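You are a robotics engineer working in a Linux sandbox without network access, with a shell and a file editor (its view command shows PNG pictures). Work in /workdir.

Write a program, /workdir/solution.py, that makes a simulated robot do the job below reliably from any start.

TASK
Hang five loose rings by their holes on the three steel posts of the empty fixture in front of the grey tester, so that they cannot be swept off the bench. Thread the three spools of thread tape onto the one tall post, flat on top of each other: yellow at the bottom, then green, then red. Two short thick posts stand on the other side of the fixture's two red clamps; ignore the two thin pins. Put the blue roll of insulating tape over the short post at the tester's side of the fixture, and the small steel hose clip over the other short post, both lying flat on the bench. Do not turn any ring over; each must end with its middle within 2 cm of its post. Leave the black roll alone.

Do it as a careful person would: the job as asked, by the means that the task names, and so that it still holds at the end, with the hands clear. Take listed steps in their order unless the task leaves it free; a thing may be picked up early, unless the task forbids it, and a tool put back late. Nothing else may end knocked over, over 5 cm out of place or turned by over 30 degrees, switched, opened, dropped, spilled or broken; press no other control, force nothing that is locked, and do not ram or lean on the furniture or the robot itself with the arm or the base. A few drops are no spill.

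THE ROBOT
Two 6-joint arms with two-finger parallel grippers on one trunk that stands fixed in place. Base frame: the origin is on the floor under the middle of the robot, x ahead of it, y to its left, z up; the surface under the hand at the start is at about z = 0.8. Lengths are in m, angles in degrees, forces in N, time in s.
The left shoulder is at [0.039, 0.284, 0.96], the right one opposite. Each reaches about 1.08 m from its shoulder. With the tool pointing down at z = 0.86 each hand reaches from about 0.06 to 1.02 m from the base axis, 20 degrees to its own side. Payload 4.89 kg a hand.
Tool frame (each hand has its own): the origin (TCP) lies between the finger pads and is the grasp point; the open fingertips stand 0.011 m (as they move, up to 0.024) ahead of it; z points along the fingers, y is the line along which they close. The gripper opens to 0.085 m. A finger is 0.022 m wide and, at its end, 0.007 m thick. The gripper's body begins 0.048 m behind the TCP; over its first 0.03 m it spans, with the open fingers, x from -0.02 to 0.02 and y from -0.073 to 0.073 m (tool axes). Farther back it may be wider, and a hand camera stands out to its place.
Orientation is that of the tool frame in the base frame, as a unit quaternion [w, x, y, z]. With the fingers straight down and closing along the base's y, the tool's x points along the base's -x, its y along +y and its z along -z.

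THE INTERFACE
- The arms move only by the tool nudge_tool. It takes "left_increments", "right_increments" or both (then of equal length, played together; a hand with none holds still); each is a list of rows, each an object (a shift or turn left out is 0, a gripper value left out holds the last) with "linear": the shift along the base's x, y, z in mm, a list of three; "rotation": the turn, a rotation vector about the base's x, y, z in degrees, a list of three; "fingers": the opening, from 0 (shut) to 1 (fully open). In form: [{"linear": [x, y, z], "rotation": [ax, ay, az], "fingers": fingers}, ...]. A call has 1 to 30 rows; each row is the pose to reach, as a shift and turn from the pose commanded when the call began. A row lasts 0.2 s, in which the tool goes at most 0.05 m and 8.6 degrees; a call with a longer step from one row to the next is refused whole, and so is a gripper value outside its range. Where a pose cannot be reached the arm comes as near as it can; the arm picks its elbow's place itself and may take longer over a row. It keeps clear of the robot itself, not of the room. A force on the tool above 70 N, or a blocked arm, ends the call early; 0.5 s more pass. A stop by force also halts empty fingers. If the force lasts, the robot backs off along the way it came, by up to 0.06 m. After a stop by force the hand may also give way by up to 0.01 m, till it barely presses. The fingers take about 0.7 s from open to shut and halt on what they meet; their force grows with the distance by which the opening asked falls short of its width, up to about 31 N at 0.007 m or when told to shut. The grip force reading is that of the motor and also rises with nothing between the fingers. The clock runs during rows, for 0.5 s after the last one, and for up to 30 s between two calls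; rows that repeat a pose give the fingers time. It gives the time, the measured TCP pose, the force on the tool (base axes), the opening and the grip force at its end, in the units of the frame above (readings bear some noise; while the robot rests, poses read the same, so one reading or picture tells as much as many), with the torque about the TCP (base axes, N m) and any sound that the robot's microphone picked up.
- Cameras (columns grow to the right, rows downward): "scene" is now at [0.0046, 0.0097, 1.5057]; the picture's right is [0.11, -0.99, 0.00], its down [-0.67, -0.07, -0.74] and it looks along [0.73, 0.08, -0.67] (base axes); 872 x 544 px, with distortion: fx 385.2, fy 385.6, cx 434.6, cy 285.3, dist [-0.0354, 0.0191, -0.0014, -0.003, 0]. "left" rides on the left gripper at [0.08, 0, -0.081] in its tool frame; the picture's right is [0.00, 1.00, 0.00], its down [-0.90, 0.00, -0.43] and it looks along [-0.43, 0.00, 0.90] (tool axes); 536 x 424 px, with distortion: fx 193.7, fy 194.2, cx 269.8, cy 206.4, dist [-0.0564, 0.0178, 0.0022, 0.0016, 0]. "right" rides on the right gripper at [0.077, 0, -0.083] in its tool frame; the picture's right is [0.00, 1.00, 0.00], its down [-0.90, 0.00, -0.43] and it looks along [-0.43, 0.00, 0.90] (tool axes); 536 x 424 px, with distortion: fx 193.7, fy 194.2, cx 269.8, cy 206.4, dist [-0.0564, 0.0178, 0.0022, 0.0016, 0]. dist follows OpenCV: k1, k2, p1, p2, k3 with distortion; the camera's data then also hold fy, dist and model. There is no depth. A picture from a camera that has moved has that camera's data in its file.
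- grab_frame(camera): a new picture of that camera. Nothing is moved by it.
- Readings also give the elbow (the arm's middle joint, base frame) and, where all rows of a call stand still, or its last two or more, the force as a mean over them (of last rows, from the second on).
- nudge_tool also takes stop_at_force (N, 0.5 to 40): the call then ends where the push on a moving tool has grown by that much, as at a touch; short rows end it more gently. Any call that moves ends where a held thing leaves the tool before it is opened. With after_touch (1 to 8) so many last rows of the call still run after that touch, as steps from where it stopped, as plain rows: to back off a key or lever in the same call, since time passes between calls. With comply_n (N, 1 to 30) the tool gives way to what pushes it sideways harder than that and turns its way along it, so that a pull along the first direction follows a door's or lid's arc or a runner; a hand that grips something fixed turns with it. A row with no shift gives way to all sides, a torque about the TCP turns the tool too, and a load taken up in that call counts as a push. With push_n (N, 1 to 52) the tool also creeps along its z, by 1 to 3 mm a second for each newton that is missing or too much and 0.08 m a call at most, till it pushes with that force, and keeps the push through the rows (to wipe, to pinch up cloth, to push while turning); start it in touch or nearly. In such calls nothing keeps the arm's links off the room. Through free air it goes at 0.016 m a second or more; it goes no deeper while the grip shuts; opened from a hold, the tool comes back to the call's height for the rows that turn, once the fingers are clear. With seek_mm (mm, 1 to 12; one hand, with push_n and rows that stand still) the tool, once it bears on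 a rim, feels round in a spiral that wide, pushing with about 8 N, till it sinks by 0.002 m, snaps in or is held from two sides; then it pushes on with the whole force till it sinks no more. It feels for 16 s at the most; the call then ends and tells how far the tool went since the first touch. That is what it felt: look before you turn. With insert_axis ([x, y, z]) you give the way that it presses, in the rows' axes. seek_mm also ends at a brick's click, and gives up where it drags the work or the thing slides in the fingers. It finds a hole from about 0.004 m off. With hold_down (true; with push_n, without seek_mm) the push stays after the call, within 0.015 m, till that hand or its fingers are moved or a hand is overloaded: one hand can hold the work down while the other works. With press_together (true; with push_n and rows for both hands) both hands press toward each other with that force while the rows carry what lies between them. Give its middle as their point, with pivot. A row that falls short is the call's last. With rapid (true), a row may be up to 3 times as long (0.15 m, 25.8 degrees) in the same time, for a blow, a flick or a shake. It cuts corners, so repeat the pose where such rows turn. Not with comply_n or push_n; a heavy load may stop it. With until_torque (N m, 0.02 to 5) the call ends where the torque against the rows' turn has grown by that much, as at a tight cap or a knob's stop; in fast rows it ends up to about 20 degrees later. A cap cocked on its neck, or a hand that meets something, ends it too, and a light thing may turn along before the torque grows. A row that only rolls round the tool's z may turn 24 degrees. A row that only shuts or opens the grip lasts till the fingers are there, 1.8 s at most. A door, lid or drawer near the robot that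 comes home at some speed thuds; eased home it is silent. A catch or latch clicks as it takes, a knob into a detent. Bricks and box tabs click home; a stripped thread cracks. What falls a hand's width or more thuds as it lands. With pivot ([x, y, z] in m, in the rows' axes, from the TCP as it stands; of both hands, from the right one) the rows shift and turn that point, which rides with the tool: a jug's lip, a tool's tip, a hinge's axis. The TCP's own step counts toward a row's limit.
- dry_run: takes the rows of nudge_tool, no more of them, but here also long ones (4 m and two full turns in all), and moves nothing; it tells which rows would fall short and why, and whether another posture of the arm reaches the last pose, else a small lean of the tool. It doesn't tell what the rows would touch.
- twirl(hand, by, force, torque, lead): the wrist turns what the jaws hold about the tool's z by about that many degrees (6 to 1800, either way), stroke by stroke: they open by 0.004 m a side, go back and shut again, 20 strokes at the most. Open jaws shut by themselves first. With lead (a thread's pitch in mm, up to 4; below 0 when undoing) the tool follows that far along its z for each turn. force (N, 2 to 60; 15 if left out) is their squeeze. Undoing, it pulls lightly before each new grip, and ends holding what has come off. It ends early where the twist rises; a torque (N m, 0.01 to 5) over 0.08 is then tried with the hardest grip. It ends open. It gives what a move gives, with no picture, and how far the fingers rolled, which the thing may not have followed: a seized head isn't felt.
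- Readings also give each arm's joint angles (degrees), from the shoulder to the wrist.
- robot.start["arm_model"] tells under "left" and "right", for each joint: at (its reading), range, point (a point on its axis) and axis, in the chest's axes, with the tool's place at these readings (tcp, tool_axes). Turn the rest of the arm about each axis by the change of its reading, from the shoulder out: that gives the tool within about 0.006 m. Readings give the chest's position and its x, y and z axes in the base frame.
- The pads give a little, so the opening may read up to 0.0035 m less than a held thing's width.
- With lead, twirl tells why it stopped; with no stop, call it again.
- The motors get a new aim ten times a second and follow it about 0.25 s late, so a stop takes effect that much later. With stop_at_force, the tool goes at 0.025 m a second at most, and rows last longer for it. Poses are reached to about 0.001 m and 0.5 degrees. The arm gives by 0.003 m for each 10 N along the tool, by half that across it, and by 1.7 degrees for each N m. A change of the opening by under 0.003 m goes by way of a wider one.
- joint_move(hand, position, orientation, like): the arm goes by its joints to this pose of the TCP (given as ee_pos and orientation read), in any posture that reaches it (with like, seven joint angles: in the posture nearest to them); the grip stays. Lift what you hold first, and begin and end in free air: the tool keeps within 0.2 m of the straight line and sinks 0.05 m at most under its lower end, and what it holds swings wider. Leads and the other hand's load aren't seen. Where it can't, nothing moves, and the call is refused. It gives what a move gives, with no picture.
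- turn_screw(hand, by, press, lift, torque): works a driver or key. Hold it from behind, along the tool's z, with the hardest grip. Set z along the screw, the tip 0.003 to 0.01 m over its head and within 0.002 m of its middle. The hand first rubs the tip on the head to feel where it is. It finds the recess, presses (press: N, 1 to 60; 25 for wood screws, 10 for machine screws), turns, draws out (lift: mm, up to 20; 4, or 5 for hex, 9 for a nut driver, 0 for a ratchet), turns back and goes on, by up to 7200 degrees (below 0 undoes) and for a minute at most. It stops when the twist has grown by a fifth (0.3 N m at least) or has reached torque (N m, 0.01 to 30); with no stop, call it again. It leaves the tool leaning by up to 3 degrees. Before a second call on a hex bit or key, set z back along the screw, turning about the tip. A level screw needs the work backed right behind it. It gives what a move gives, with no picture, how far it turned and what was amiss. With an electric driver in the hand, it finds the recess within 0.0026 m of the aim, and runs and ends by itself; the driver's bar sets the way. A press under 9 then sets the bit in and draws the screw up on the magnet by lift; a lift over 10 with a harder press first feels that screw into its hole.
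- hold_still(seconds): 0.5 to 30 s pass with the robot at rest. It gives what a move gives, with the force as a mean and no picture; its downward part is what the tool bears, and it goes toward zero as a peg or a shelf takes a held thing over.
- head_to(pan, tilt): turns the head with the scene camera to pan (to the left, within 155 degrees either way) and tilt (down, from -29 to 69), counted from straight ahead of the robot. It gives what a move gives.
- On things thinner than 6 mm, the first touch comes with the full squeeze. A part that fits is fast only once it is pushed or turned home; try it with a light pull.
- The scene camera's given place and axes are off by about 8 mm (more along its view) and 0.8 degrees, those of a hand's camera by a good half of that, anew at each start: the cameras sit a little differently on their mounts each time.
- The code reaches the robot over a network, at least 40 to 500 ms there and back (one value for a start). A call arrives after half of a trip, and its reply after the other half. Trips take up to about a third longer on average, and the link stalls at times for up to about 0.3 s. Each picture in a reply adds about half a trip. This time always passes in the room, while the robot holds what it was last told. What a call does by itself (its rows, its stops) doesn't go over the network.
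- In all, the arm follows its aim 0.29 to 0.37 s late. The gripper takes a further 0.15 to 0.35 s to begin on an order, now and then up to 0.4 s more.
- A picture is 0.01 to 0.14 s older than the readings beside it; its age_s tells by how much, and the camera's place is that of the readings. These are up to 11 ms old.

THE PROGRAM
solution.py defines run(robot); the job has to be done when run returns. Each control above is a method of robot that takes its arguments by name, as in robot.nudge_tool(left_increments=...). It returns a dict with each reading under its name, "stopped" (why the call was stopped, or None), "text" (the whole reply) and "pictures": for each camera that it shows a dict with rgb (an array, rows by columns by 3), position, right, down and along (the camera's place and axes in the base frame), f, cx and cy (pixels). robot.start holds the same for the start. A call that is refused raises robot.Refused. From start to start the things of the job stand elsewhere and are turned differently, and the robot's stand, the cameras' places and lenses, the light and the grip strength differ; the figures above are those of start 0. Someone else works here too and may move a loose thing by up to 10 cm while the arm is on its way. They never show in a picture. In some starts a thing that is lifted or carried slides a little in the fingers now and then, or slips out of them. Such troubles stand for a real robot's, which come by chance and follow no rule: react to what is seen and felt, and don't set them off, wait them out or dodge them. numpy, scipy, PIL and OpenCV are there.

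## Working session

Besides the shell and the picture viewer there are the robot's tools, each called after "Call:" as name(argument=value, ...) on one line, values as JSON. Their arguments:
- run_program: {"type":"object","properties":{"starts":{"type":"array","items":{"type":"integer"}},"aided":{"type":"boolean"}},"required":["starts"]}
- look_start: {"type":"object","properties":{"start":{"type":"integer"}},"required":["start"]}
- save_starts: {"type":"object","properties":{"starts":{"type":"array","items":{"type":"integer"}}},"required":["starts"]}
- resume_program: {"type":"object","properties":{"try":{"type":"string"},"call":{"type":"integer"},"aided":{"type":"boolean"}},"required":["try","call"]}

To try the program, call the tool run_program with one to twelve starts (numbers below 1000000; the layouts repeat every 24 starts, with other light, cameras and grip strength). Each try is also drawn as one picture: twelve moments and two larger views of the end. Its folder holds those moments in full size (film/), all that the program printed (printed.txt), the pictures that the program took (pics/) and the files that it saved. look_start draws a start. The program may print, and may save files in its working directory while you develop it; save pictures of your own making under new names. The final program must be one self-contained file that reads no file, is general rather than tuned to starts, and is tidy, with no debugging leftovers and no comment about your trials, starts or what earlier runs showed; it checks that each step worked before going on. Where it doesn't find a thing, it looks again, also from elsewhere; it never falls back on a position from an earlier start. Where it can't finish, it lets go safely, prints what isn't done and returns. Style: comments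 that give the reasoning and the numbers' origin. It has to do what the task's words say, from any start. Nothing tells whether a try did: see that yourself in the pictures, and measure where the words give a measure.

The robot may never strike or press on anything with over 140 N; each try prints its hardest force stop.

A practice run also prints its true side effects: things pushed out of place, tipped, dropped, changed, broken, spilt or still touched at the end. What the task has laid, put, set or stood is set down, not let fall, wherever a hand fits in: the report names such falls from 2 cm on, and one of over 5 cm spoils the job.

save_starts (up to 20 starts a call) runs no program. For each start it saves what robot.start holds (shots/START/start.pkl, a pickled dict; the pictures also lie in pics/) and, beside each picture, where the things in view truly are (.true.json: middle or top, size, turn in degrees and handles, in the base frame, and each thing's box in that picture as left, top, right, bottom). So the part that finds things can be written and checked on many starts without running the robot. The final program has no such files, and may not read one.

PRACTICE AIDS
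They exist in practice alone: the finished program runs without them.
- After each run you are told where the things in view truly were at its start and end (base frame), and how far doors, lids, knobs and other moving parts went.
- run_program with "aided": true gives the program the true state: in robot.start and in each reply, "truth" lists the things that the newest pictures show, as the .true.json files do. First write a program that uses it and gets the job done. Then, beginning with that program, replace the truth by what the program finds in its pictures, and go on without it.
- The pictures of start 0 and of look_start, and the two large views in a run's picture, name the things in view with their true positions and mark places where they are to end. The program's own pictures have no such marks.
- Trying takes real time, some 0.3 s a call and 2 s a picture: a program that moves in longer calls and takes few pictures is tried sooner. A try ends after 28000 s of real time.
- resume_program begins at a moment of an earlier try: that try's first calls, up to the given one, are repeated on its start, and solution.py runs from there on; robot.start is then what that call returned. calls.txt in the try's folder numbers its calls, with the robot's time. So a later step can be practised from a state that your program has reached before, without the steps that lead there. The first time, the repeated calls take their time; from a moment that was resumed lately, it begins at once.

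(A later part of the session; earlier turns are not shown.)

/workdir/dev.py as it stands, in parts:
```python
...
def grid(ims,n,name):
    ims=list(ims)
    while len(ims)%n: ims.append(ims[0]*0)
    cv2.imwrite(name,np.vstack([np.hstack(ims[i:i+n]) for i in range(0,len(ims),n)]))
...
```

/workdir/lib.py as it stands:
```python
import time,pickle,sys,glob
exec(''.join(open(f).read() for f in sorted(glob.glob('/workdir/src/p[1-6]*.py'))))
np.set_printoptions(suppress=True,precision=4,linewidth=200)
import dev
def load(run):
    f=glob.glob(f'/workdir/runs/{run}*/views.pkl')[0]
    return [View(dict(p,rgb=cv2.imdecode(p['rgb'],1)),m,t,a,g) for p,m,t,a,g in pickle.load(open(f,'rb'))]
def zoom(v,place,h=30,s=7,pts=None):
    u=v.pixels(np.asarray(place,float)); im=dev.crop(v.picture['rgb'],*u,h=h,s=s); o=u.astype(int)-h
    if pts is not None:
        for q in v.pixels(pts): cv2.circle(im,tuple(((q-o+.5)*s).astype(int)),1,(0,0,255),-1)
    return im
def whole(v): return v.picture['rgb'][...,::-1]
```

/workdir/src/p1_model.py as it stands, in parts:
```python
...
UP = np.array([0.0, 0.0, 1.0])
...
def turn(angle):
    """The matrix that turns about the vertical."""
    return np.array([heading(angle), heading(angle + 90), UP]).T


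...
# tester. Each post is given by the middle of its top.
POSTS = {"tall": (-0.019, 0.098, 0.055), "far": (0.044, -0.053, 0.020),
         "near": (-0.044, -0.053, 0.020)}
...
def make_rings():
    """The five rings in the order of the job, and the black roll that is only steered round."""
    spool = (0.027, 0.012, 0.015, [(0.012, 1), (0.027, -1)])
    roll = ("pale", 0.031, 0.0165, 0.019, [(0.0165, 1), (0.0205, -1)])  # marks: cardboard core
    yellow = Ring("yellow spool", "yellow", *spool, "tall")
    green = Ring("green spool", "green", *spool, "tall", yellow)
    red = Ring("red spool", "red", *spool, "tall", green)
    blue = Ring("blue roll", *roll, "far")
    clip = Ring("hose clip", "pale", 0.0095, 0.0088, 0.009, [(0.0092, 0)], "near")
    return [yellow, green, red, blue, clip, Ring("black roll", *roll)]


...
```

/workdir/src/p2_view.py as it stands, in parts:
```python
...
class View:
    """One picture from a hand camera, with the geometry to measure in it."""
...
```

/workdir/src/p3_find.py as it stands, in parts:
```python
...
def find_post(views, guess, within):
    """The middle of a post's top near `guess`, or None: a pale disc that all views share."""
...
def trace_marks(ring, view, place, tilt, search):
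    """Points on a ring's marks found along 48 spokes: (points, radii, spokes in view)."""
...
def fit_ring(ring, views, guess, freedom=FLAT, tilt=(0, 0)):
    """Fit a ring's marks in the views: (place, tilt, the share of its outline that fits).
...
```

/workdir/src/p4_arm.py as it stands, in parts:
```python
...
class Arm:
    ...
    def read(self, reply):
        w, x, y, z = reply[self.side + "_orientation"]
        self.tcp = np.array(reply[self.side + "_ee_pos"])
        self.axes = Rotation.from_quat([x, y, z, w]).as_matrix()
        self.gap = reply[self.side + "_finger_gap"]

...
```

Call:
run_program(starts=[6,12,42], aided=true)

```text
start 6: the program ran to its end; ended at 122 s after 40 calls; force stops 0; side effects: none; picture: runs/008_start6/film.png
truly, at the start (base frame, m): hose clip middle [0.471, -0.122, 0.804], turned -90.0 degrees; blue bench top top [0.86, 0.02, 0.8], turned -90.0 degrees; insulating tape middle [0.439, -0.198, 0.809], turned -167.0 degrees; thread tape spool middle [0.35, 0.06, 0.807], turned -47.0 degrees; thread tape spool middle [0.37, -0.073, 0.807], turned -28.0 degrees; thread tape spool middle [0.46, 0.0, 0.807], turned -90.0 degrees; loose bypass pump outlet elbow middle [0.603, 0.271, 0.851], turned to 0.0 degrees (shut 0.0, open -90.0); pressure switch pump middle [0.664, -0.391, 0.847], turned -90.0 degrees; test front clamp lever middle [0.645, 0.0, 0.851], turned to 42.0 degrees (shut 0.0, open 42.0); test front clamp arm middle [0.687, 0.0, 0.845], turned to 80.0 degrees (shut 0.0, open 80.0); insulating tape middle [0.39, 0.16, 0.809], turned -90.0 degrees; loose switch pump inlet elbow middle [0.727, -0.464, 0.851], turned to 0.0 degrees (shut 0.0, open -90.0); loose switch pump outlet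 elbow middle [0.603, -0.464, 0.851], turned to 0.0 degrees (shut 0.0, open -90.0); red pump lead middle [0.739, -0.303, 0.806]; black pump lead middle [0.742, -0.297, 0.806]; loose bypass pump inlet elbow middle [0.727, 0.271, 0.851], turned to 0.0 degrees (shut 0.0, open -90.0)
truly, at the end (base frame, m): hose clip middle [0.615, -0.131, 0.804], turned -52.0 degrees; blue bench top top [0.86, 0.02, 0.8], turned -90.0 degrees; insulating tape middle [0.439, -0.198, 0.809], turned -167.0 degrees; thread tape spool middle [0.35, 0.06, 0.807], turned -47.0 degrees; thread tape spool middle [0.37, -0.073, 0.807], turned -28.0 degrees; thread tape spool middle [0.46, 0.0, 0.807], turned -90.0 degrees; test front clamp lever middle [0.645, 0.0, 0.851], turned to 42.0 degrees (shut 0.0, open 42.0); test front clamp arm middle [0.687, 0.0, 0.845], turned to 80.0 degrees (shut 0.0, open 80.0); black pump lead middle [0.742, -0.297, 0.806]; red pump lead middle [0.739, -0.303, 0.806]; pressure switch pump middle [0.664, -0.391, 0.847], turned -90.0 degrees; green suction coupling middle [0.845, -0.232, 0.811], turned 4.0 degrees; test rear clamp arm middle [0.833, 0.0, 0.845], turned to 80.0 degrees (shut 0.0, open 80.0); test rear clamp lever middle [0.875, 0.0, 0.851], turned to 42.0 degrees (shut 0.0, open 42.0); suction hose middle [0.902, -0.257, 0.813]; loose switch pump outlet elbow middle [0.603, -0.464, 0.851], turned to 0.0 degrees (shut 0.0, open -90.0)
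truly, parts that move: loose bypass pump outlet elbow turns from 0 (shut) to -90 (open) degrees: 0 at the start, 0 to 0 on the way, 0 at the end; test front clamp lever turns from 0 (shut) to 42 (open) degrees: 42 at the start, 42 to 42 on the way, 42 at the end; test front clamp arm turns from 0 (shut) to 80 (open) degrees: 80 at the start, 80 to 80 on the way, 80 at the end; loose switch pump inlet elbow turns from 0 (shut) to -90 (open) degrees: 0 at the start, 0 to 0 on the way, 0 at the end; loose switch pump outlet elbow turns from 0 (shut) to -90 (open) degrees: 0 at the start, 0 to 0 on the way, 0 at the end; loose bypass pump inlet elbow turns from 0 (shut) to -90 (open) degrees: 0 at the start, 0 to 0 on the way, 0 at the end; test rear clamp arm turns from 0 (shut) to 80 (open) degrees: 80 at the start, 80 to 80 on the way, 80 at the end; test rear clamp lever turns from 0 (shut) to 42 (open) degrees: 42 at the start, 42 to 42 on the way, 42 at the end

start 12: the program ran to its end; ended at 171 s after 76 calls; force stops 0; side effects: none; picture: runs/008_start12/film.png
truly, at the start (base frame, m): hose clip middle [0.572, 0.03, 0.804], turned 157.0 degrees; blue bench top top [0.86, 0.12, 0.8], turned -90.0 degrees; insulating tape middle [0.469, -0.119, 0.809], turned 41.0 degrees; thread tape spool middle [0.394, 0.161, 0.807], turned 125.0 degrees; thread tape spool middle [0.422, 0.03, 0.807], turned 162.0 degrees; thread tape spool middle [0.561, 0.13, 0.807], turned 139.0 degrees; bypass pump middle [0.665, 0.455, 0.847], turned -90.0 degrees; loose bypass pump inlet elbow middle [0.727, 0.371, 0.851], turned to 0.0 degrees (shut 0.0, open -90.0); loose bypass pump outlet elbow middle [0.603, 0.371, 0.851], turned to 0.0 degrees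 (shut 0.0, open -90.0); loose bypass pump connector middle [0.773, 0.408, 0.807], turned -86.0 degrees; red pump lead middle [0.739, 0.532, 0.806]; black pump lead middle [0.742, 0.538, 0.806]; pliers middle [0.844, 0.499, 0.808], turned -94.0 degrees; pressure switch pump middle [0.664, -0.291, 0.847], turned -90.0 degrees; marker pen middle [0.73, 0.645, 0.809], turned -2.0 degrees; nut driver middle [0.915, 0.5, 0.815], turned 88.0 degrees
truly, at the end (base frame, m): hose clip middle [0.715, 0.05, 0.804], turned 79.0 degrees; blue bench top top [0.86, 0.12, 0.8], turned -90.0 degrees; insulating tape middle [0.469, -0.119, 0.809], turned 41.0 degrees; thread tape spool middle [0.394, 0.161, 0.807], turned 125.0 degrees; thread tape spool middle [0.422, 0.03, 0.807], turned 162.0 degrees; thread tape spool middle [0.561, 0.13, 0.807], turned 139.0 degrees; test front clamp arm middle [0.687, 0.1, 0.845], turned to 80.0 degrees (shut 0.0, open 80.0); test front clamp lever middle [0.645, 0.1, 0.851], turned to 42.0 degrees (shut 0.0, open 42.0); test rear clamp arm middle [0.833, 0.1, 0.845], turned to 80.0 degrees (shut 0.0, open 80.0); test rear clamp lever middle [0.875, 0.1, 0.851], turned to 42.0 degrees (shut 0.0, open 42.0); green suction coupling middle [0.845, -0.132, 0.811], turned 4.0 degrees; pump run switch middle [0.966, 0.115, 0.863], turned to -18.0 degrees (shut -18.0, open 18.0); black pump lead middle [0.742, -0.197, 0.806]; vacuum gauge needle middle [0.978, -0.006, 0.942], turned to -120.0 degrees (shut -122.0, open 122.0); print button middle [0.981, 0.0, 0.868], slid to -0.0 (shut 0.0, open 0.002); red pump lead middle [0.739, -0.203, 0.806]
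truly, parts that move: loose bypass pump inlet elbow turns from 0 (shut) to -90 (open) degrees: 0 at the start, 0 to 0 on the way, 0 at the end; loose bypass pump outlet elbow turns from 0 (shut) to -90 (open) degrees: 0 at the start, 0 to 0 on the way, 0 at the end; loose switch pump outlet elbow turns from 0 (shut) to -90 (open) degrees: 0 at the start, 0 to 0 on the way, 0 at the end; test front clamp lever turns from 0 (shut) to 42 (open) degrees: 42 at the start, 42 to 42 on the way, 42 at the end; test front clamp arm turns from 0 (shut) to 80 (open) degrees: 80 at the start, 80 to 80 on the way, 80 at the end; loose switch pump inlet elbow turns from 0 (shut) to -90 (open) degrees: 0 at the start, 0 to 0 on the way, 0 at the end; test rear clamp arm turns from 0 (shut) to 80 (open) degrees: 80 at the start, 80 to 80 on the way, 80 at the end; test rear clamp lever turns from 0 (shut) to 42 (open) degrees: 42 at the start, 42 to 42 on the way, 42 at the end

start 42: the program ran to its end; ended at 178 s after 77 calls; force stops 0; side effects: none; picture: runs/008_start42/film.png
truly, at the start (base frame, m): hose clip middle [0.617, -0.128, 0.804], turned -8.0 degrees; blue bench top top [0.91, 0.02, 0.8], turned -90.0 degrees; insulating tape middle [0.545, -0.139, 0.809], turned 112.0 degrees; thread tape spool middle [0.507, 0.143, 0.807], turned 24.0 degrees; thread tape spool middle [0.496, -0.021, 0.807], turned -97.0 degrees; thread tape spool middle [0.624, 0.046, 0.807], turned -13.0 degrees; loose bypass pump outlet elbow middle [0.653, 0.271, 0.851], turned to 0.0 degrees (shut 0.0, open -90.0); bypass pump middle [0.715, 0.355, 0.847], turned -90.0 degrees; loose bypass pump inlet elbow middle [0.777, 0.271, 0.851], turned to 0.0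 degrees (shut 0.0, open -90.0); insulating tape middle [0.57, 0.268, 0.809], turned -90.0 degrees; pressure switch pump middle [0.714, -0.391, 0.847], turned -90.0 degrees; loose bypass pump connector middle [0.823, 0.308, 0.807], turned -86.0 degrees; loose switch pump outlet elbow middle [0.653, -0.464, 0.851], turned to 0.0 degrees (shut 0.0, open -90.0); red pump lead middle [0.789, 0.432, 0.806]; black pump lead middle [0.792, 0.438, 0.806]; test front clamp lever middle [0.695, 0.0, 0.851], turned to 42.0 degrees (shut 0.0, open 42.0)
truly, at the end (base frame, m): hose clip middle [0.767, -0.054, 0.808], turned -100.0 degrees; blue bench top top [0.91, 0.02, 0.8], turned -90.0 degrees; insulating tape middle [0.545, -0.139, 0.809], turned 112.0 degrees; thread tape spool middle [0.507, 0.143, 0.807], turned 24.0 degrees; thread tape spool middle [0.496, -0.021, 0.807], turned -97.0 degrees; thread tape spool middle [0.624, 0.046, 0.807], turned -13.0 degrees; test front clamp arm middle [0.737, 0.0, 0.845], turned to 80.0 degrees (shut 0.0, open 80.0); test front clamp lever middle [0.695, 0.0, 0.851], turned to 42.0 degrees (shut 0.0, open 42.0); test rear clamp arm middle [0.883, 0.0, 0.845], turned to 80.0 degrees (shut 0.0, open 80.0); test rear clamp lever middle [0.925, 0.0, 0.851], turned to 42.0 degrees (shut 0.0, open 42.0); green suction coupling middle [0.895, -0.232, 0.811], turned 4.0 degrees; black pump lead middle [0.792, -0.297, 0.806]; red pump lead middle [0.789, -0.303, 0.806]; voltage dial middle [1.017, 0.085, 0.868], turned to 0.0 degrees (shut 0.0, open 240.0); suction hose middle [0.952, -0.257, 0.813]; loose bypass pump inlet elbow middle [0.777, 0.271, 0.851], turned to 0.0 degrees (shut 0.0, open -90.0)
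truly, parts that move: loose bypass pump outlet elbow turns from 0 (shut) to -90 (open) degrees: 0 at the start, 0 to 0 on the way, 0 at the end; loose bypass pump inlet elbow turns from 0 (shut) to -90 (open) degrees: 0 at the start, 0 to 0 on the way, 0 at the end; loose switch pump outlet elbow turns from 0 (shut) to -90 (open) degrees: 0 at the start, 0 to 0 on the way, 0 at the end; test front clamp lever turns from 0 (shut) to 42 (open) degrees: 42 at the start, 42 to 42 on the way, 42 at the end; test front clamp arm turns from 0 (shut) to 80 (open) degrees: 80 at the start, 80 to 80 on the way, 80 at the end; loose switch pump inlet elbow turns from 0 (shut) to -90 (open) degrees: 0 at the start, 0 to 0 on the way, 0 at the end; test rear clamp arm turns from 0 (shut) to 80 (open) degrees: 80 at the start, 80 to 80 on the way, 80 at the end; test rear clamp lever turns from 0 (shut) to 42 (open) degrees: 42 at the start, 42 to 42 on the way, 42 at the end
```

```bash
cd /workdir; for s in 6 12 42; do echo == $s; cut -c1-170 runs/008_start$s/dbg.txt | grep -v 'look\|route\|stopped in row.*the force on the tool changed' | tail -24; done
```

```text
== 6
  43   56   find hose clip 0.03 True [ 0.4691 -0.1205  0.809 ] [0. 0.] -92.0 F1.00
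  47   62   find hose clip 0.03 True [ 0.4693 -0.1212  0.809 ] [0. 0.] -88.0 F1.00
  51   68   find hose clip 0.03 True [ 0.4695 -0.1209  0.809 ] [0. 0.] -88.0 F0.98
  57   76   find hose clip 0.01 True [ 0.4694 -0.1213  0.809 ] [0. 0.] -88.0 F1.00
  64   87 picked gap 0.0183 held [ 4.0899 -0.0287 17.2072] F1.00
  99  122   stop right [ 0.6203 -0.14    0.8547] [0.4, -0.8, 0.2] 0.0095 stopped in row 16 (right hand): the held thing left the tool; the commanded pose is now th
  99  122 TROUBLE the hose clip left the fingers 
  99  122 Traceback (most recent call last):
  File "solution.py", line 1315, in run
    try: _run(robot)
         ~~~~^^^^^^^
  File "solution.py", line 1295, in run
    ~~~~~~~~~~^^^^^^^^^^^^^^^^^^^^^^^^^^^^^^^^^^^^^^^^^^^^^^^
  File "solution.py", line 945, in travel
    ~~~~~~~~~~~~~~~~~^^^^^^^^^^^
    arm.go(part if low else part[:-1:3] + part[-1:], guard=BUMP if low else None)
    ~~~~~~^^^^^^^^^^^^^^^^^^^^^^^^^^^^^^^^^^^^^^^^^^^^^^^^^^^^^^^^^^^^^^^^^^^^^^^
  File "solution.py", line 692, in go
    if not self.glide(corners, step, guard):
           ~~~~~~~~~~^^^^^^^^^^^^^^^^^^^^^^
  File "solution.py", line 683, in glide
    raise Trouble(f"the {self.load.name} left the fingers")
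<run_path>.Trouble: the hose clip left the fingers

== 12
  18   21 calibrate True [1.8167 0.0169 4.5457] [-0.3069 -0.2493 -0.0857]
  18   21   post [0.7395 0.1963 0.855 ] [-1.5  -1.75  0.  ]
  19   21   post [0.8045 0.047  0.82  ] [0.5 0.  0. ]
  19   21   post [0.7165 0.0465 0.82  ] [ 0.5 -0.5  0. ]
  29   39   find hose clip 0.03 True [0.5754 0.029  0.809 ] [0. 0.] 158.0 F0.98
  33   44   find hose clip 0.03 True [0.5752 0.0296 0.809 ] [0. 0.] 156.0 F0.94
  36   48   find hose clip 0.03 True [0.5749 0.0294 0.809 ] [0. 0.] 160.0 F1.00
  40   53   find hose clip 0.03 True [0.5752 0.0294 0.809 ] [0. 0.] 164.0 F1.00
  44   58   find hose clip 0.03 True [0.5754 0.0293 0.809 ] [0. 0.] 160.0 F1.00
  49   64   find hose clip 0.01 True [0.576  0.0291 0.809 ] [0. 0.] 160.0 F1.00
  55   74 picked gap 0.0184 held [-3.5501 -0.0255 17.6936] F1.00
 102  116 TEST 80 2 off [-0.4  2.4] underside 22.2
 109  123 TEST 170 2 off [-1.1 -0.2] underside 4.2
 114  128 TEST 170 3 off [-3.5  0.5] underside 22.0
 121  136 TEST 260 2 off [-0.5 -3. ] underside 4.0
 125  141 TEST 260 3 off [ 0.7 -3. ] underside 22.1
 130  145 TEST 350 2 off [1.  0.2] underside 22.1
 137  153 let go off by [-0.0535  0.0894  3.9866]
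== 42
  19   21 calibrate True [-4.3645 -1.3986 -9.2676] [-0.5111  0.2916 -0.1167]
  20   21   post [0.7895 0.097  0.855 ] [-1.5 -1.   0. ]
  21   21   post [ 0.854  -0.0525  0.82  ] [0.  0.5 0. ]
  21   21   post [ 0.7662 -0.0525  0.82  ] [0.25 0.5  0.  ]
  32   40   find hose clip 0.03 True [ 0.6155 -0.1282  0.809 ] [0. 0.] -4.0 F0.94
  36   45   find hose clip 0.03 True [ 0.615  -0.1284  0.809 ] [0. 0.] 0.0 F0.96
  40   50   find hose clip 0.03 True [ 0.6148 -0.1288  0.809 ] [0. 0.] -6.0 F1.00
  44   54   find hose clip 0.03 True [ 0.6151 -0.1292  0.809 ] [0. 0.] -10.0 F1.00
  47   59   find hose clip 0.03 True [ 0.6156 -0.1287  0.809 ] [0. 0.] -8.0 F0.98
  52   65   find hose clip 0.01 True [ 0.616  -0.1287  0.809 ] [0. 0.] -6.0 F0.98
  59   75 picked gap 0.0182 held [ 4.8203  0.0718 16.9996] F0.98
 106  119 TEST 80 2 off [0.  1.7] underside 21.6
 110  123 TEST 170 2 off [-1.3  0.9] underside 21.8
 118  131 TEST 260 2 off [-0.3 -2. ] underside 0.0
 125  140 TEST 260 3 off [-0.2 -3.2] underside 3.8
 132  148 TEST 260 4 off [-0.2 -3.7] underside 3.7
 137  153 TEST 350 2 off [ 1.9 -0.5] underside 21.7
 145  160 let go off by [-0.3895  0.3     3.7106]
```

```bash
cd /workdir; python3 - <<'E'
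from lib import *
clip=make_rings()[4]; ims=[]
for run,c,F in (('008_start6',(0.4694,-0.1211),(0.76,0)),('008_start12',(0.5752,0.0293),(0.76,0.1)),('008_start42',(0.6152,-0.1287),(0.81,0))):
    V=load(run); F=np.r_[F,0.8]
    p=fit_ring(clip,V[4:11],np.r_[c,0.809],(1,1,1,1e-4,1e-4)); print(run,len(V),p)
    print([ ((fit_ring(clip,[v],np.r_[c,0.808])[0]-p[0])*1000@turn(np.degrees(np.arctan2(-v.axes[0,1],v.axes[1,1]))))[:2].round(1) for v in V[4:11]])
    for n,top in POSTS.items():
        r=[]
        for dz in (-0.002,0,0.002,0.004,0.006):
            q=[find_post([v],F+top+dz*UP,0.005) for v in V[:4]]; q=np.array([x for x in q if x is not None])
            r.append('%.0f: %s sd %.2f'%(dz*1000,((q.mean(0)-F)*1000)[:2].round(1),np.linalg.norm(q.std(0))*1000))
        print(' ',n,len(q),' | '.join(r))
    held={'008_start6':(4.1,0,17.2),'008_start12':(-3.5,0,17.7),'008_start42':(4.8,0,17)}[run]
    for i in range(11,min(len(V),22)):
        v=V[i]; ims.append(zoom(v,v.tcp+v.axes@np.array(held)/1000,h=26,s=4))
    for v in V[22:]: ims.append(zoom(v,F+POSTS['near']-0.012*UP,h=26,s=4))
dev.grid(ims,8,'v/a.png')
E
```

```text
008_start6 16 (array([ 0.4694, -0.1207,  0.808 ]), array([-0.,  0.]), np.float64(0.9880952380952381))
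[array([ 0.1, -0. ]), array([ 0. , -0.1]), array([0.1, 0.2]), array([-0., -0.]), array([0.3, 0.1]), array([-0.1,  0.1]), array([ 0. , -0.1])]
  tall 1 -2: [-20.5  97.7] sd 1.12 | 0: [-21.3  95.6] sd 0.70 | 2: [-21.8  94.2] sd 0.75 | 4: [-22.2  94.2] sd 0.00 | 6: [-22.2  94.2] sd 0.00
  far 4 -2: [ 44.1 -53.1] sd 1.10 | 0: [ 43.  -53.2] sd 0.43 | 2: [ 41.9 -53.6] sd 0.46 | 4: [ 41.  -53.7] sd 1.25 | 6: [ 40.3 -54. ] sd 1.77
  near 4 -2: [-44.4 -53.1] sd 1.21 | 0: [-44.5 -53.3] sd 0.57 | 2: [-44.6 -53.5] sd 0.41 | 4: [-44.8 -53.8] sd 1.04 | 6: [-44.9 -54. ] sd 1.78
008_start12 26 (array([0.5753, 0.0293, 0.808 ]), array([-0., -0.]), np.float64(0.9910714285714286))
[array([0.3, 0.1]), array([ 0.1, -0.1]), array([0., 0.]), array([0.4, 0.1]), array([0.3, 0. ]), array([-0.2, -0.1]), array([-0.1,  0. ])]
  tall 1 -2: [-19.8  98.3] sd 0.87 | 0: [-20.6  96.2] sd 0.37 | 2: [-21.3  94.3] sd 0.94 | 4: [-21.2  93.9] sd 0.98 | 6: [-22.2  94.2] sd 0.00
  far 4 -2: [ 45.7 -52.9] sd 1.42 | 0: [ 44.7 -53.2] sd 0.66 | 2: [ 43.6 -53.3] sd 0.35 | 4: [ 42.6 -53.6] sd 1.01 | 6: [ 41.6 -53.8] sd 1.81
  near 4 -2: [-43.3 -53.2] sd 1.20 | 0: [-43.4 -53.4] sd 0.49 | 2: [-43.6 -53.6] sd 0.43 | 4: [-43.8 -53.8] sd 1.15 | 6: [-43.8 -54. ] sd 1.91
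008_start42 26 (array([ 0.6152, -0.1287,  0.8079]), array([-0., -0.]), np.float64(0.9761904761904762))
[array([-0.1, -0.2]), array([ 0.1, -0.2]), array([-0. , -0.1]), array([-0.1, -0. ]), array([ 0.1, -0.1]), array([-0.3, -0. ]), array([-0.1, -0. ])]
  tall 1 -2: [-19.6  99. ] sd 0.99 | 0: [-20.4  97. ] sd 0.37 | 2: [-21.2  94.9] sd 1.03 | 4: [-21.3  94.1] sd 1.01 | 6: [-22.5  94.5] sd 0.00
  far 4 -2: [ 45.1 -52.3] sd 1.28 | 0: [ 44.1 -52.6] sd 0.55 | 2: [ 43.1 -52.8] sd 0.51 | 4: [ 42.1 -53. ] sd 1.24 | 6: [ 41.1 -53.3] sd 1.99
  near 4 -2: [-43.7 -52.2] sd 1.32 | 0: [-43.9 -52.4] sd 0.53 | 2: [-44.  -52.6] sd 0.41 | 4: [-44.1 -52.9] sd 1.13 | 6: [-44.3 -53.1] sd 1.96
```

View /workdir/v/a.png

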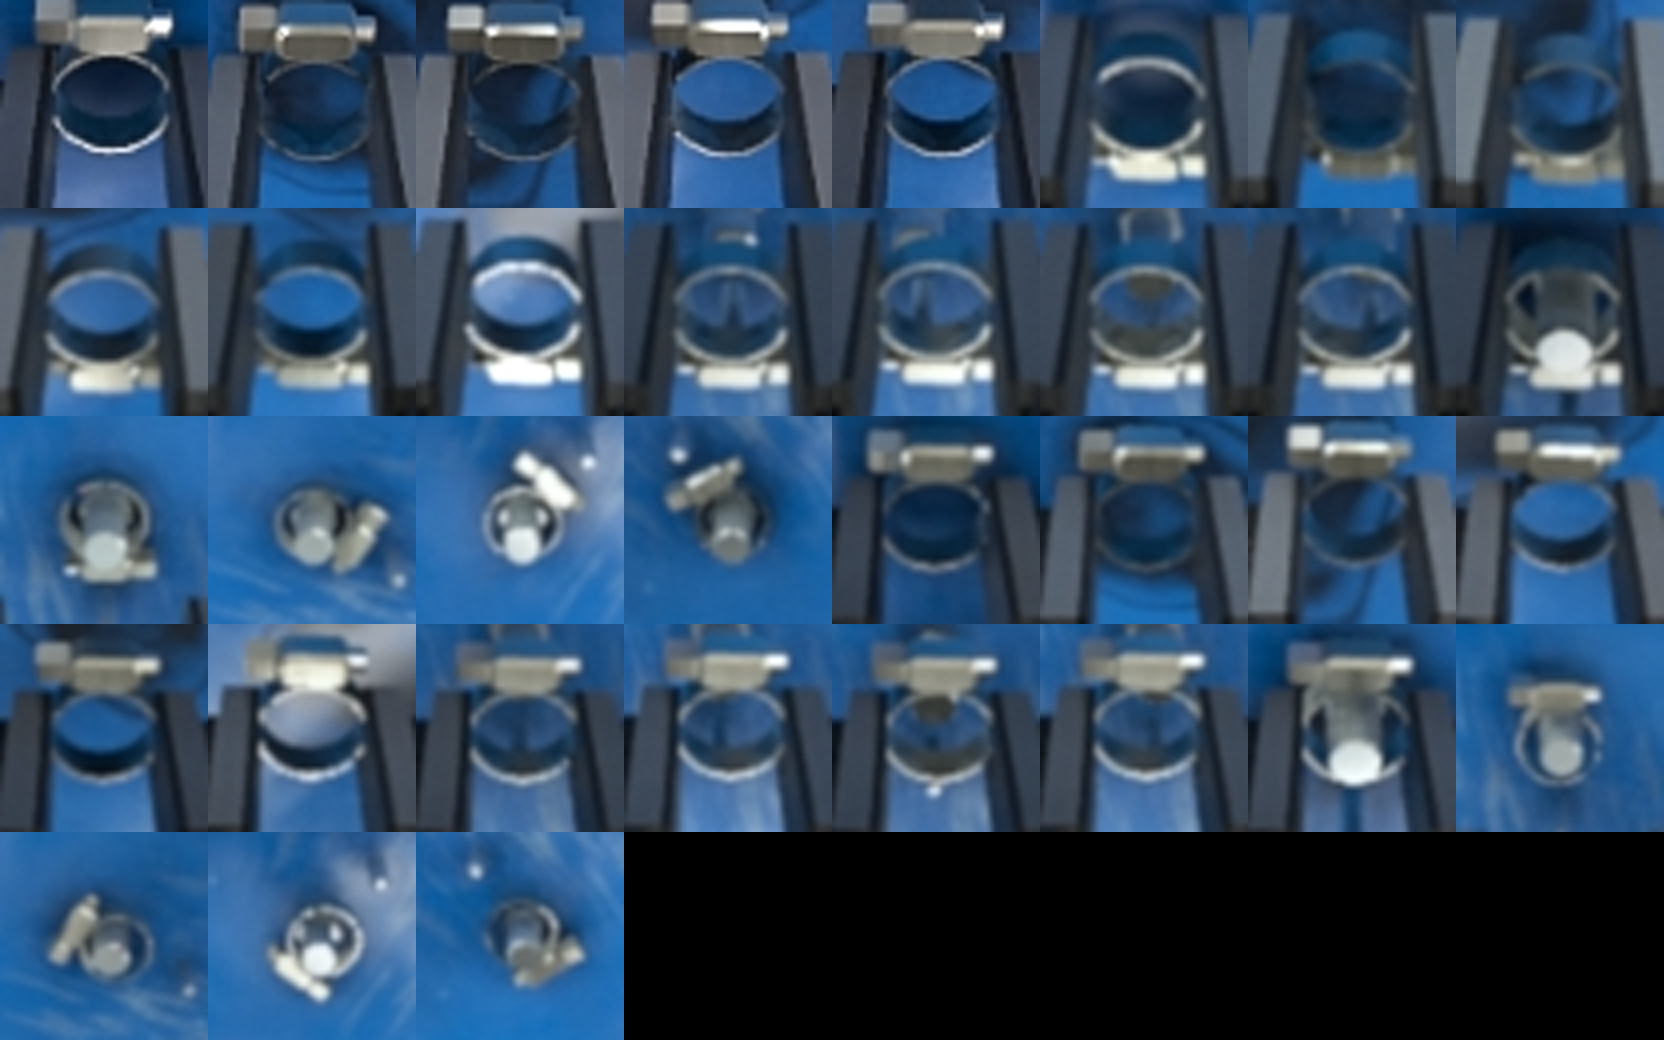

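```bash
cd /workdir; python3 - <<'E'
p='src/p1_model.py'; s=open(p).read()
s=s.replace('"pale", 0.0095, 0.0088, 0.009,','"pale", 0.0095, 0.0088, 0.008,').replace("-0.053, 0.020)","-0.053, 0.022)").replace("(0.044, -0.053","(0.043, -0.053").replace("(-0.019, 0.098, 0.055)","(-0.020, 0.097, 0.055)")
open(p,'w').write(s)
E
cat > t9.py <<'E'
from lib import *
import lib
clip=make_rings()[4]
old=View.channel
D=[('007',33,(0.6947,-0.1281),[34]),('008_start6',10,(0.4694,-0.1207),range(11,16)),('008_start12',10,(0.5753,0.0293),range(11,21)),('008_start42',10,(0.6152,-0.1287),range(11,21))]
VV={r:load(r) for r,*_ in D}
for k in (None,0,0.25):
    View.channel=old if k is None else (lambda s,n,k=k: old(s,n) if n!='pale' else s.picture['rgb'][...,0].astype(np.float32)-k*s.picture['rgb'][...,2].astype(np.float32))
    print('k',k)
    for run,i,c,idx in D:
        V=VV[run]; v=V[i]; p=fit_ring(clip,[v],np.r_[c,0.808])[0]; held=(p-v.tcp)@v.axes; held[1]=0; o=[]
        for j in idx:
            v=V[j]; e=v.tcp+v.axes@held
            q,t,sh=fit_ring(clip,[v],e); d=(q-e)@v.axes*1000
            q,t,sh2=fit_ring(clip,[v],e,(1,1,1e-5,.3,.3))
            o.append('%.1f,%.1f %.2f t%.0f'%(d[0],d[1],sh,np.degrees(np.r_[t,0]@v.axes[:,1])))
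        print(' ',(held*1000).round(1),' | '.join(o))
View.channel=old
V=VV['007']; R=make_rings()
for i,r,p in ((28,3,(0.5218,-0.113,0.819)),(29,3,(0.5218,-0.113,0.819)),(31,3,(0.9043,-0.0039,0.819)),(17,0,(0.6345,0.1639,0.815)),(21,1,(0.7015,-0.0341,0.815)),(25,2,(0.7176,0.077,0.815))):
    p=fit_ring(R[r],[V[i]],np.array(p))[0]; pts,rad,n=trace_marks(R[r],V[i],p,(0,0),0.002); d=np.linalg.norm(pts-p,axis=1)
    print(i,[(np.median(d[rad==x]).round(5)*1000,(d[rad==x].std()*1000).round(2)) for x in np.unique(rad)])
E
python3 t9.py
```

```text
k None
  [-4.4  0.  18.4] 0.4,1.1 0.67 t1
  [ 3.3  0.  18.2] 0.7,0.4 1.04 t2 | -0.6,0.2 1.00 t1 | -0.4,-0.1 0.96 t1 | 0.3,-0.4 1.00 t2 | 0.3,0.5 1.04 t1
  [-4.3  0.  18.7] 0.1,-0.0 1.00 t0 | -0.2,0.4 0.58 t0 | -1.0,0.2 0.83 t-4 | -0.9,-0.8 1.00 t0 | 0.1,-0.6 0.96 t1 | 0.8,-0.0 1.04 t1 | 0.1,-0.6 0.96 t1 | 0.2,-0.8 0.88 t1 | -0.2,-0.6 0.88 t2 | -0.2,-0.4 0.96 t1
  [ 4.1  0.  18. ] 0.1,-0.6 0.92 t0 | 0.3,-0.1 0.79 t-0 | 0.4,0.2 0.83 t-2 | -0.6,0.4 0.71 t1 | -1.0,-0.5 0.92 t1 | -0.3,-0.7 0.79 t1 | -0.7,0.2 1.00 t1 | -0.6,0.0 0.96 t0 | -0.7,-0.2 0.88 t1 | -0.6,-0.3 0.96 t1
k 0
  [-4.4  0.  18.4] 0.4,1.0 0.67 t1
  [ 3.3  0.  18.2] 0.7,0.4 1.04 t2 | -0.6,0.2 1.00 t1 | -0.4,-0.1 0.96 t1 | 0.3,-0.2 0.88 t2 | 0.3,0.5 1.04 t1
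  [-4.3  0.  18.7] 0.1,-0.0 1.00 t0 | -0.3,0.4 0.79 t0 | -1.0,0.2 0.76 t-4 | -0.9,-0.8 0.96 t0 | 0.1,-0.7 0.96 t1 | 0.8,-0.0 1.04 t1 | 0.1,-0.6 0.96 t1 | 0.2,-0.8 0.83 t1 | -0.2,-0.6 0.88 t2 | -0.2,-0.4 0.96 t1
  [ 4.1  0.  18. ] 0.1,-0.6 0.96 t0 | 0.3,-0.2 0.79 t-0 | 0.4,0.2 0.83 t-2 | -0.5,0.5 0.75 t1 | -1.0,-0.5 0.96 t-1 | -0.3,-0.7 0.79 t1 | -0.7,0.2 0.96 t1 | -0.6,0.0 0.96 t0 | -0.7,-0.1 0.92 t1 | -0.6,-0.2 0.92 t1
k 0.25
  [-4.4  0.  18.4] 0.6,1.0 0.46 t-8
  [ 3.3  0.  18.2] 0.7,0.4 1.04 t2 | -0.6,0.2 1.00 t1 | -0.4,-0.1 0.96 t1 | 0.3,-0.3 0.83 t2 | 0.3,0.5 1.04 t1
  [-4.3  0.  18.7] 0.1,0.0 1.04 t0 | -0.3,0.4 0.67 t1 | -1.0,0.2 0.76 t-3 | -0.9,-0.8 1.00 t0 | 0.1,-0.6 1.00 t1 | 0.8,-0.0 1.04 t1 | 0.1,-0.6 0.96 t1 | 0.3,-0.7 0.83 t1 | -0.2,-0.5 0.92 t2 | -0.1,-0.5 0.88 t1
  [ 4.1  0.  18. ] 0.1,-0.6 0.92 t0 | 0.2,-0.1 0.79 t-1 | 0.4,0.2 0.83 t-1 | -0.4,0.5 0.92 t-1 | -0.9,-0.5 0.92 t-0 | -0.3,-0.7 0.83 t1 | -0.7,0.2 1.00 t1 | -0.6,0.0 0.96 t1 | -0.7,-0.1 0.92 t1 | -0.6,-0.2 0.92 t1
28 [(np.float64(17.3), np.float64(0.12)), (np.float64(20.299999999999997), np.float64(0.11))]
29 [(np.float64(17.3), np.float64(0.15)), (np.float64(20.299999999999997), np.float64(0.15))]
31 [(np.float64(17.1), np.float64(0.12)), (np.float64(20.299999999999997), np.float64(0.09))]
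17 [(np.float64(12.200000000000001), np.float64(0.11)), (np.float64(27.2), np.float64(0.28))]
21 [(np.float64(12.200000000000001), np.float64(0.17)), (np.float64(27.0), np.float64(0.26))]
25 [(np.float64(12.1), np.float64(0.21)), (np.float64(27.099999999999998), np.float64(0.16))]
```

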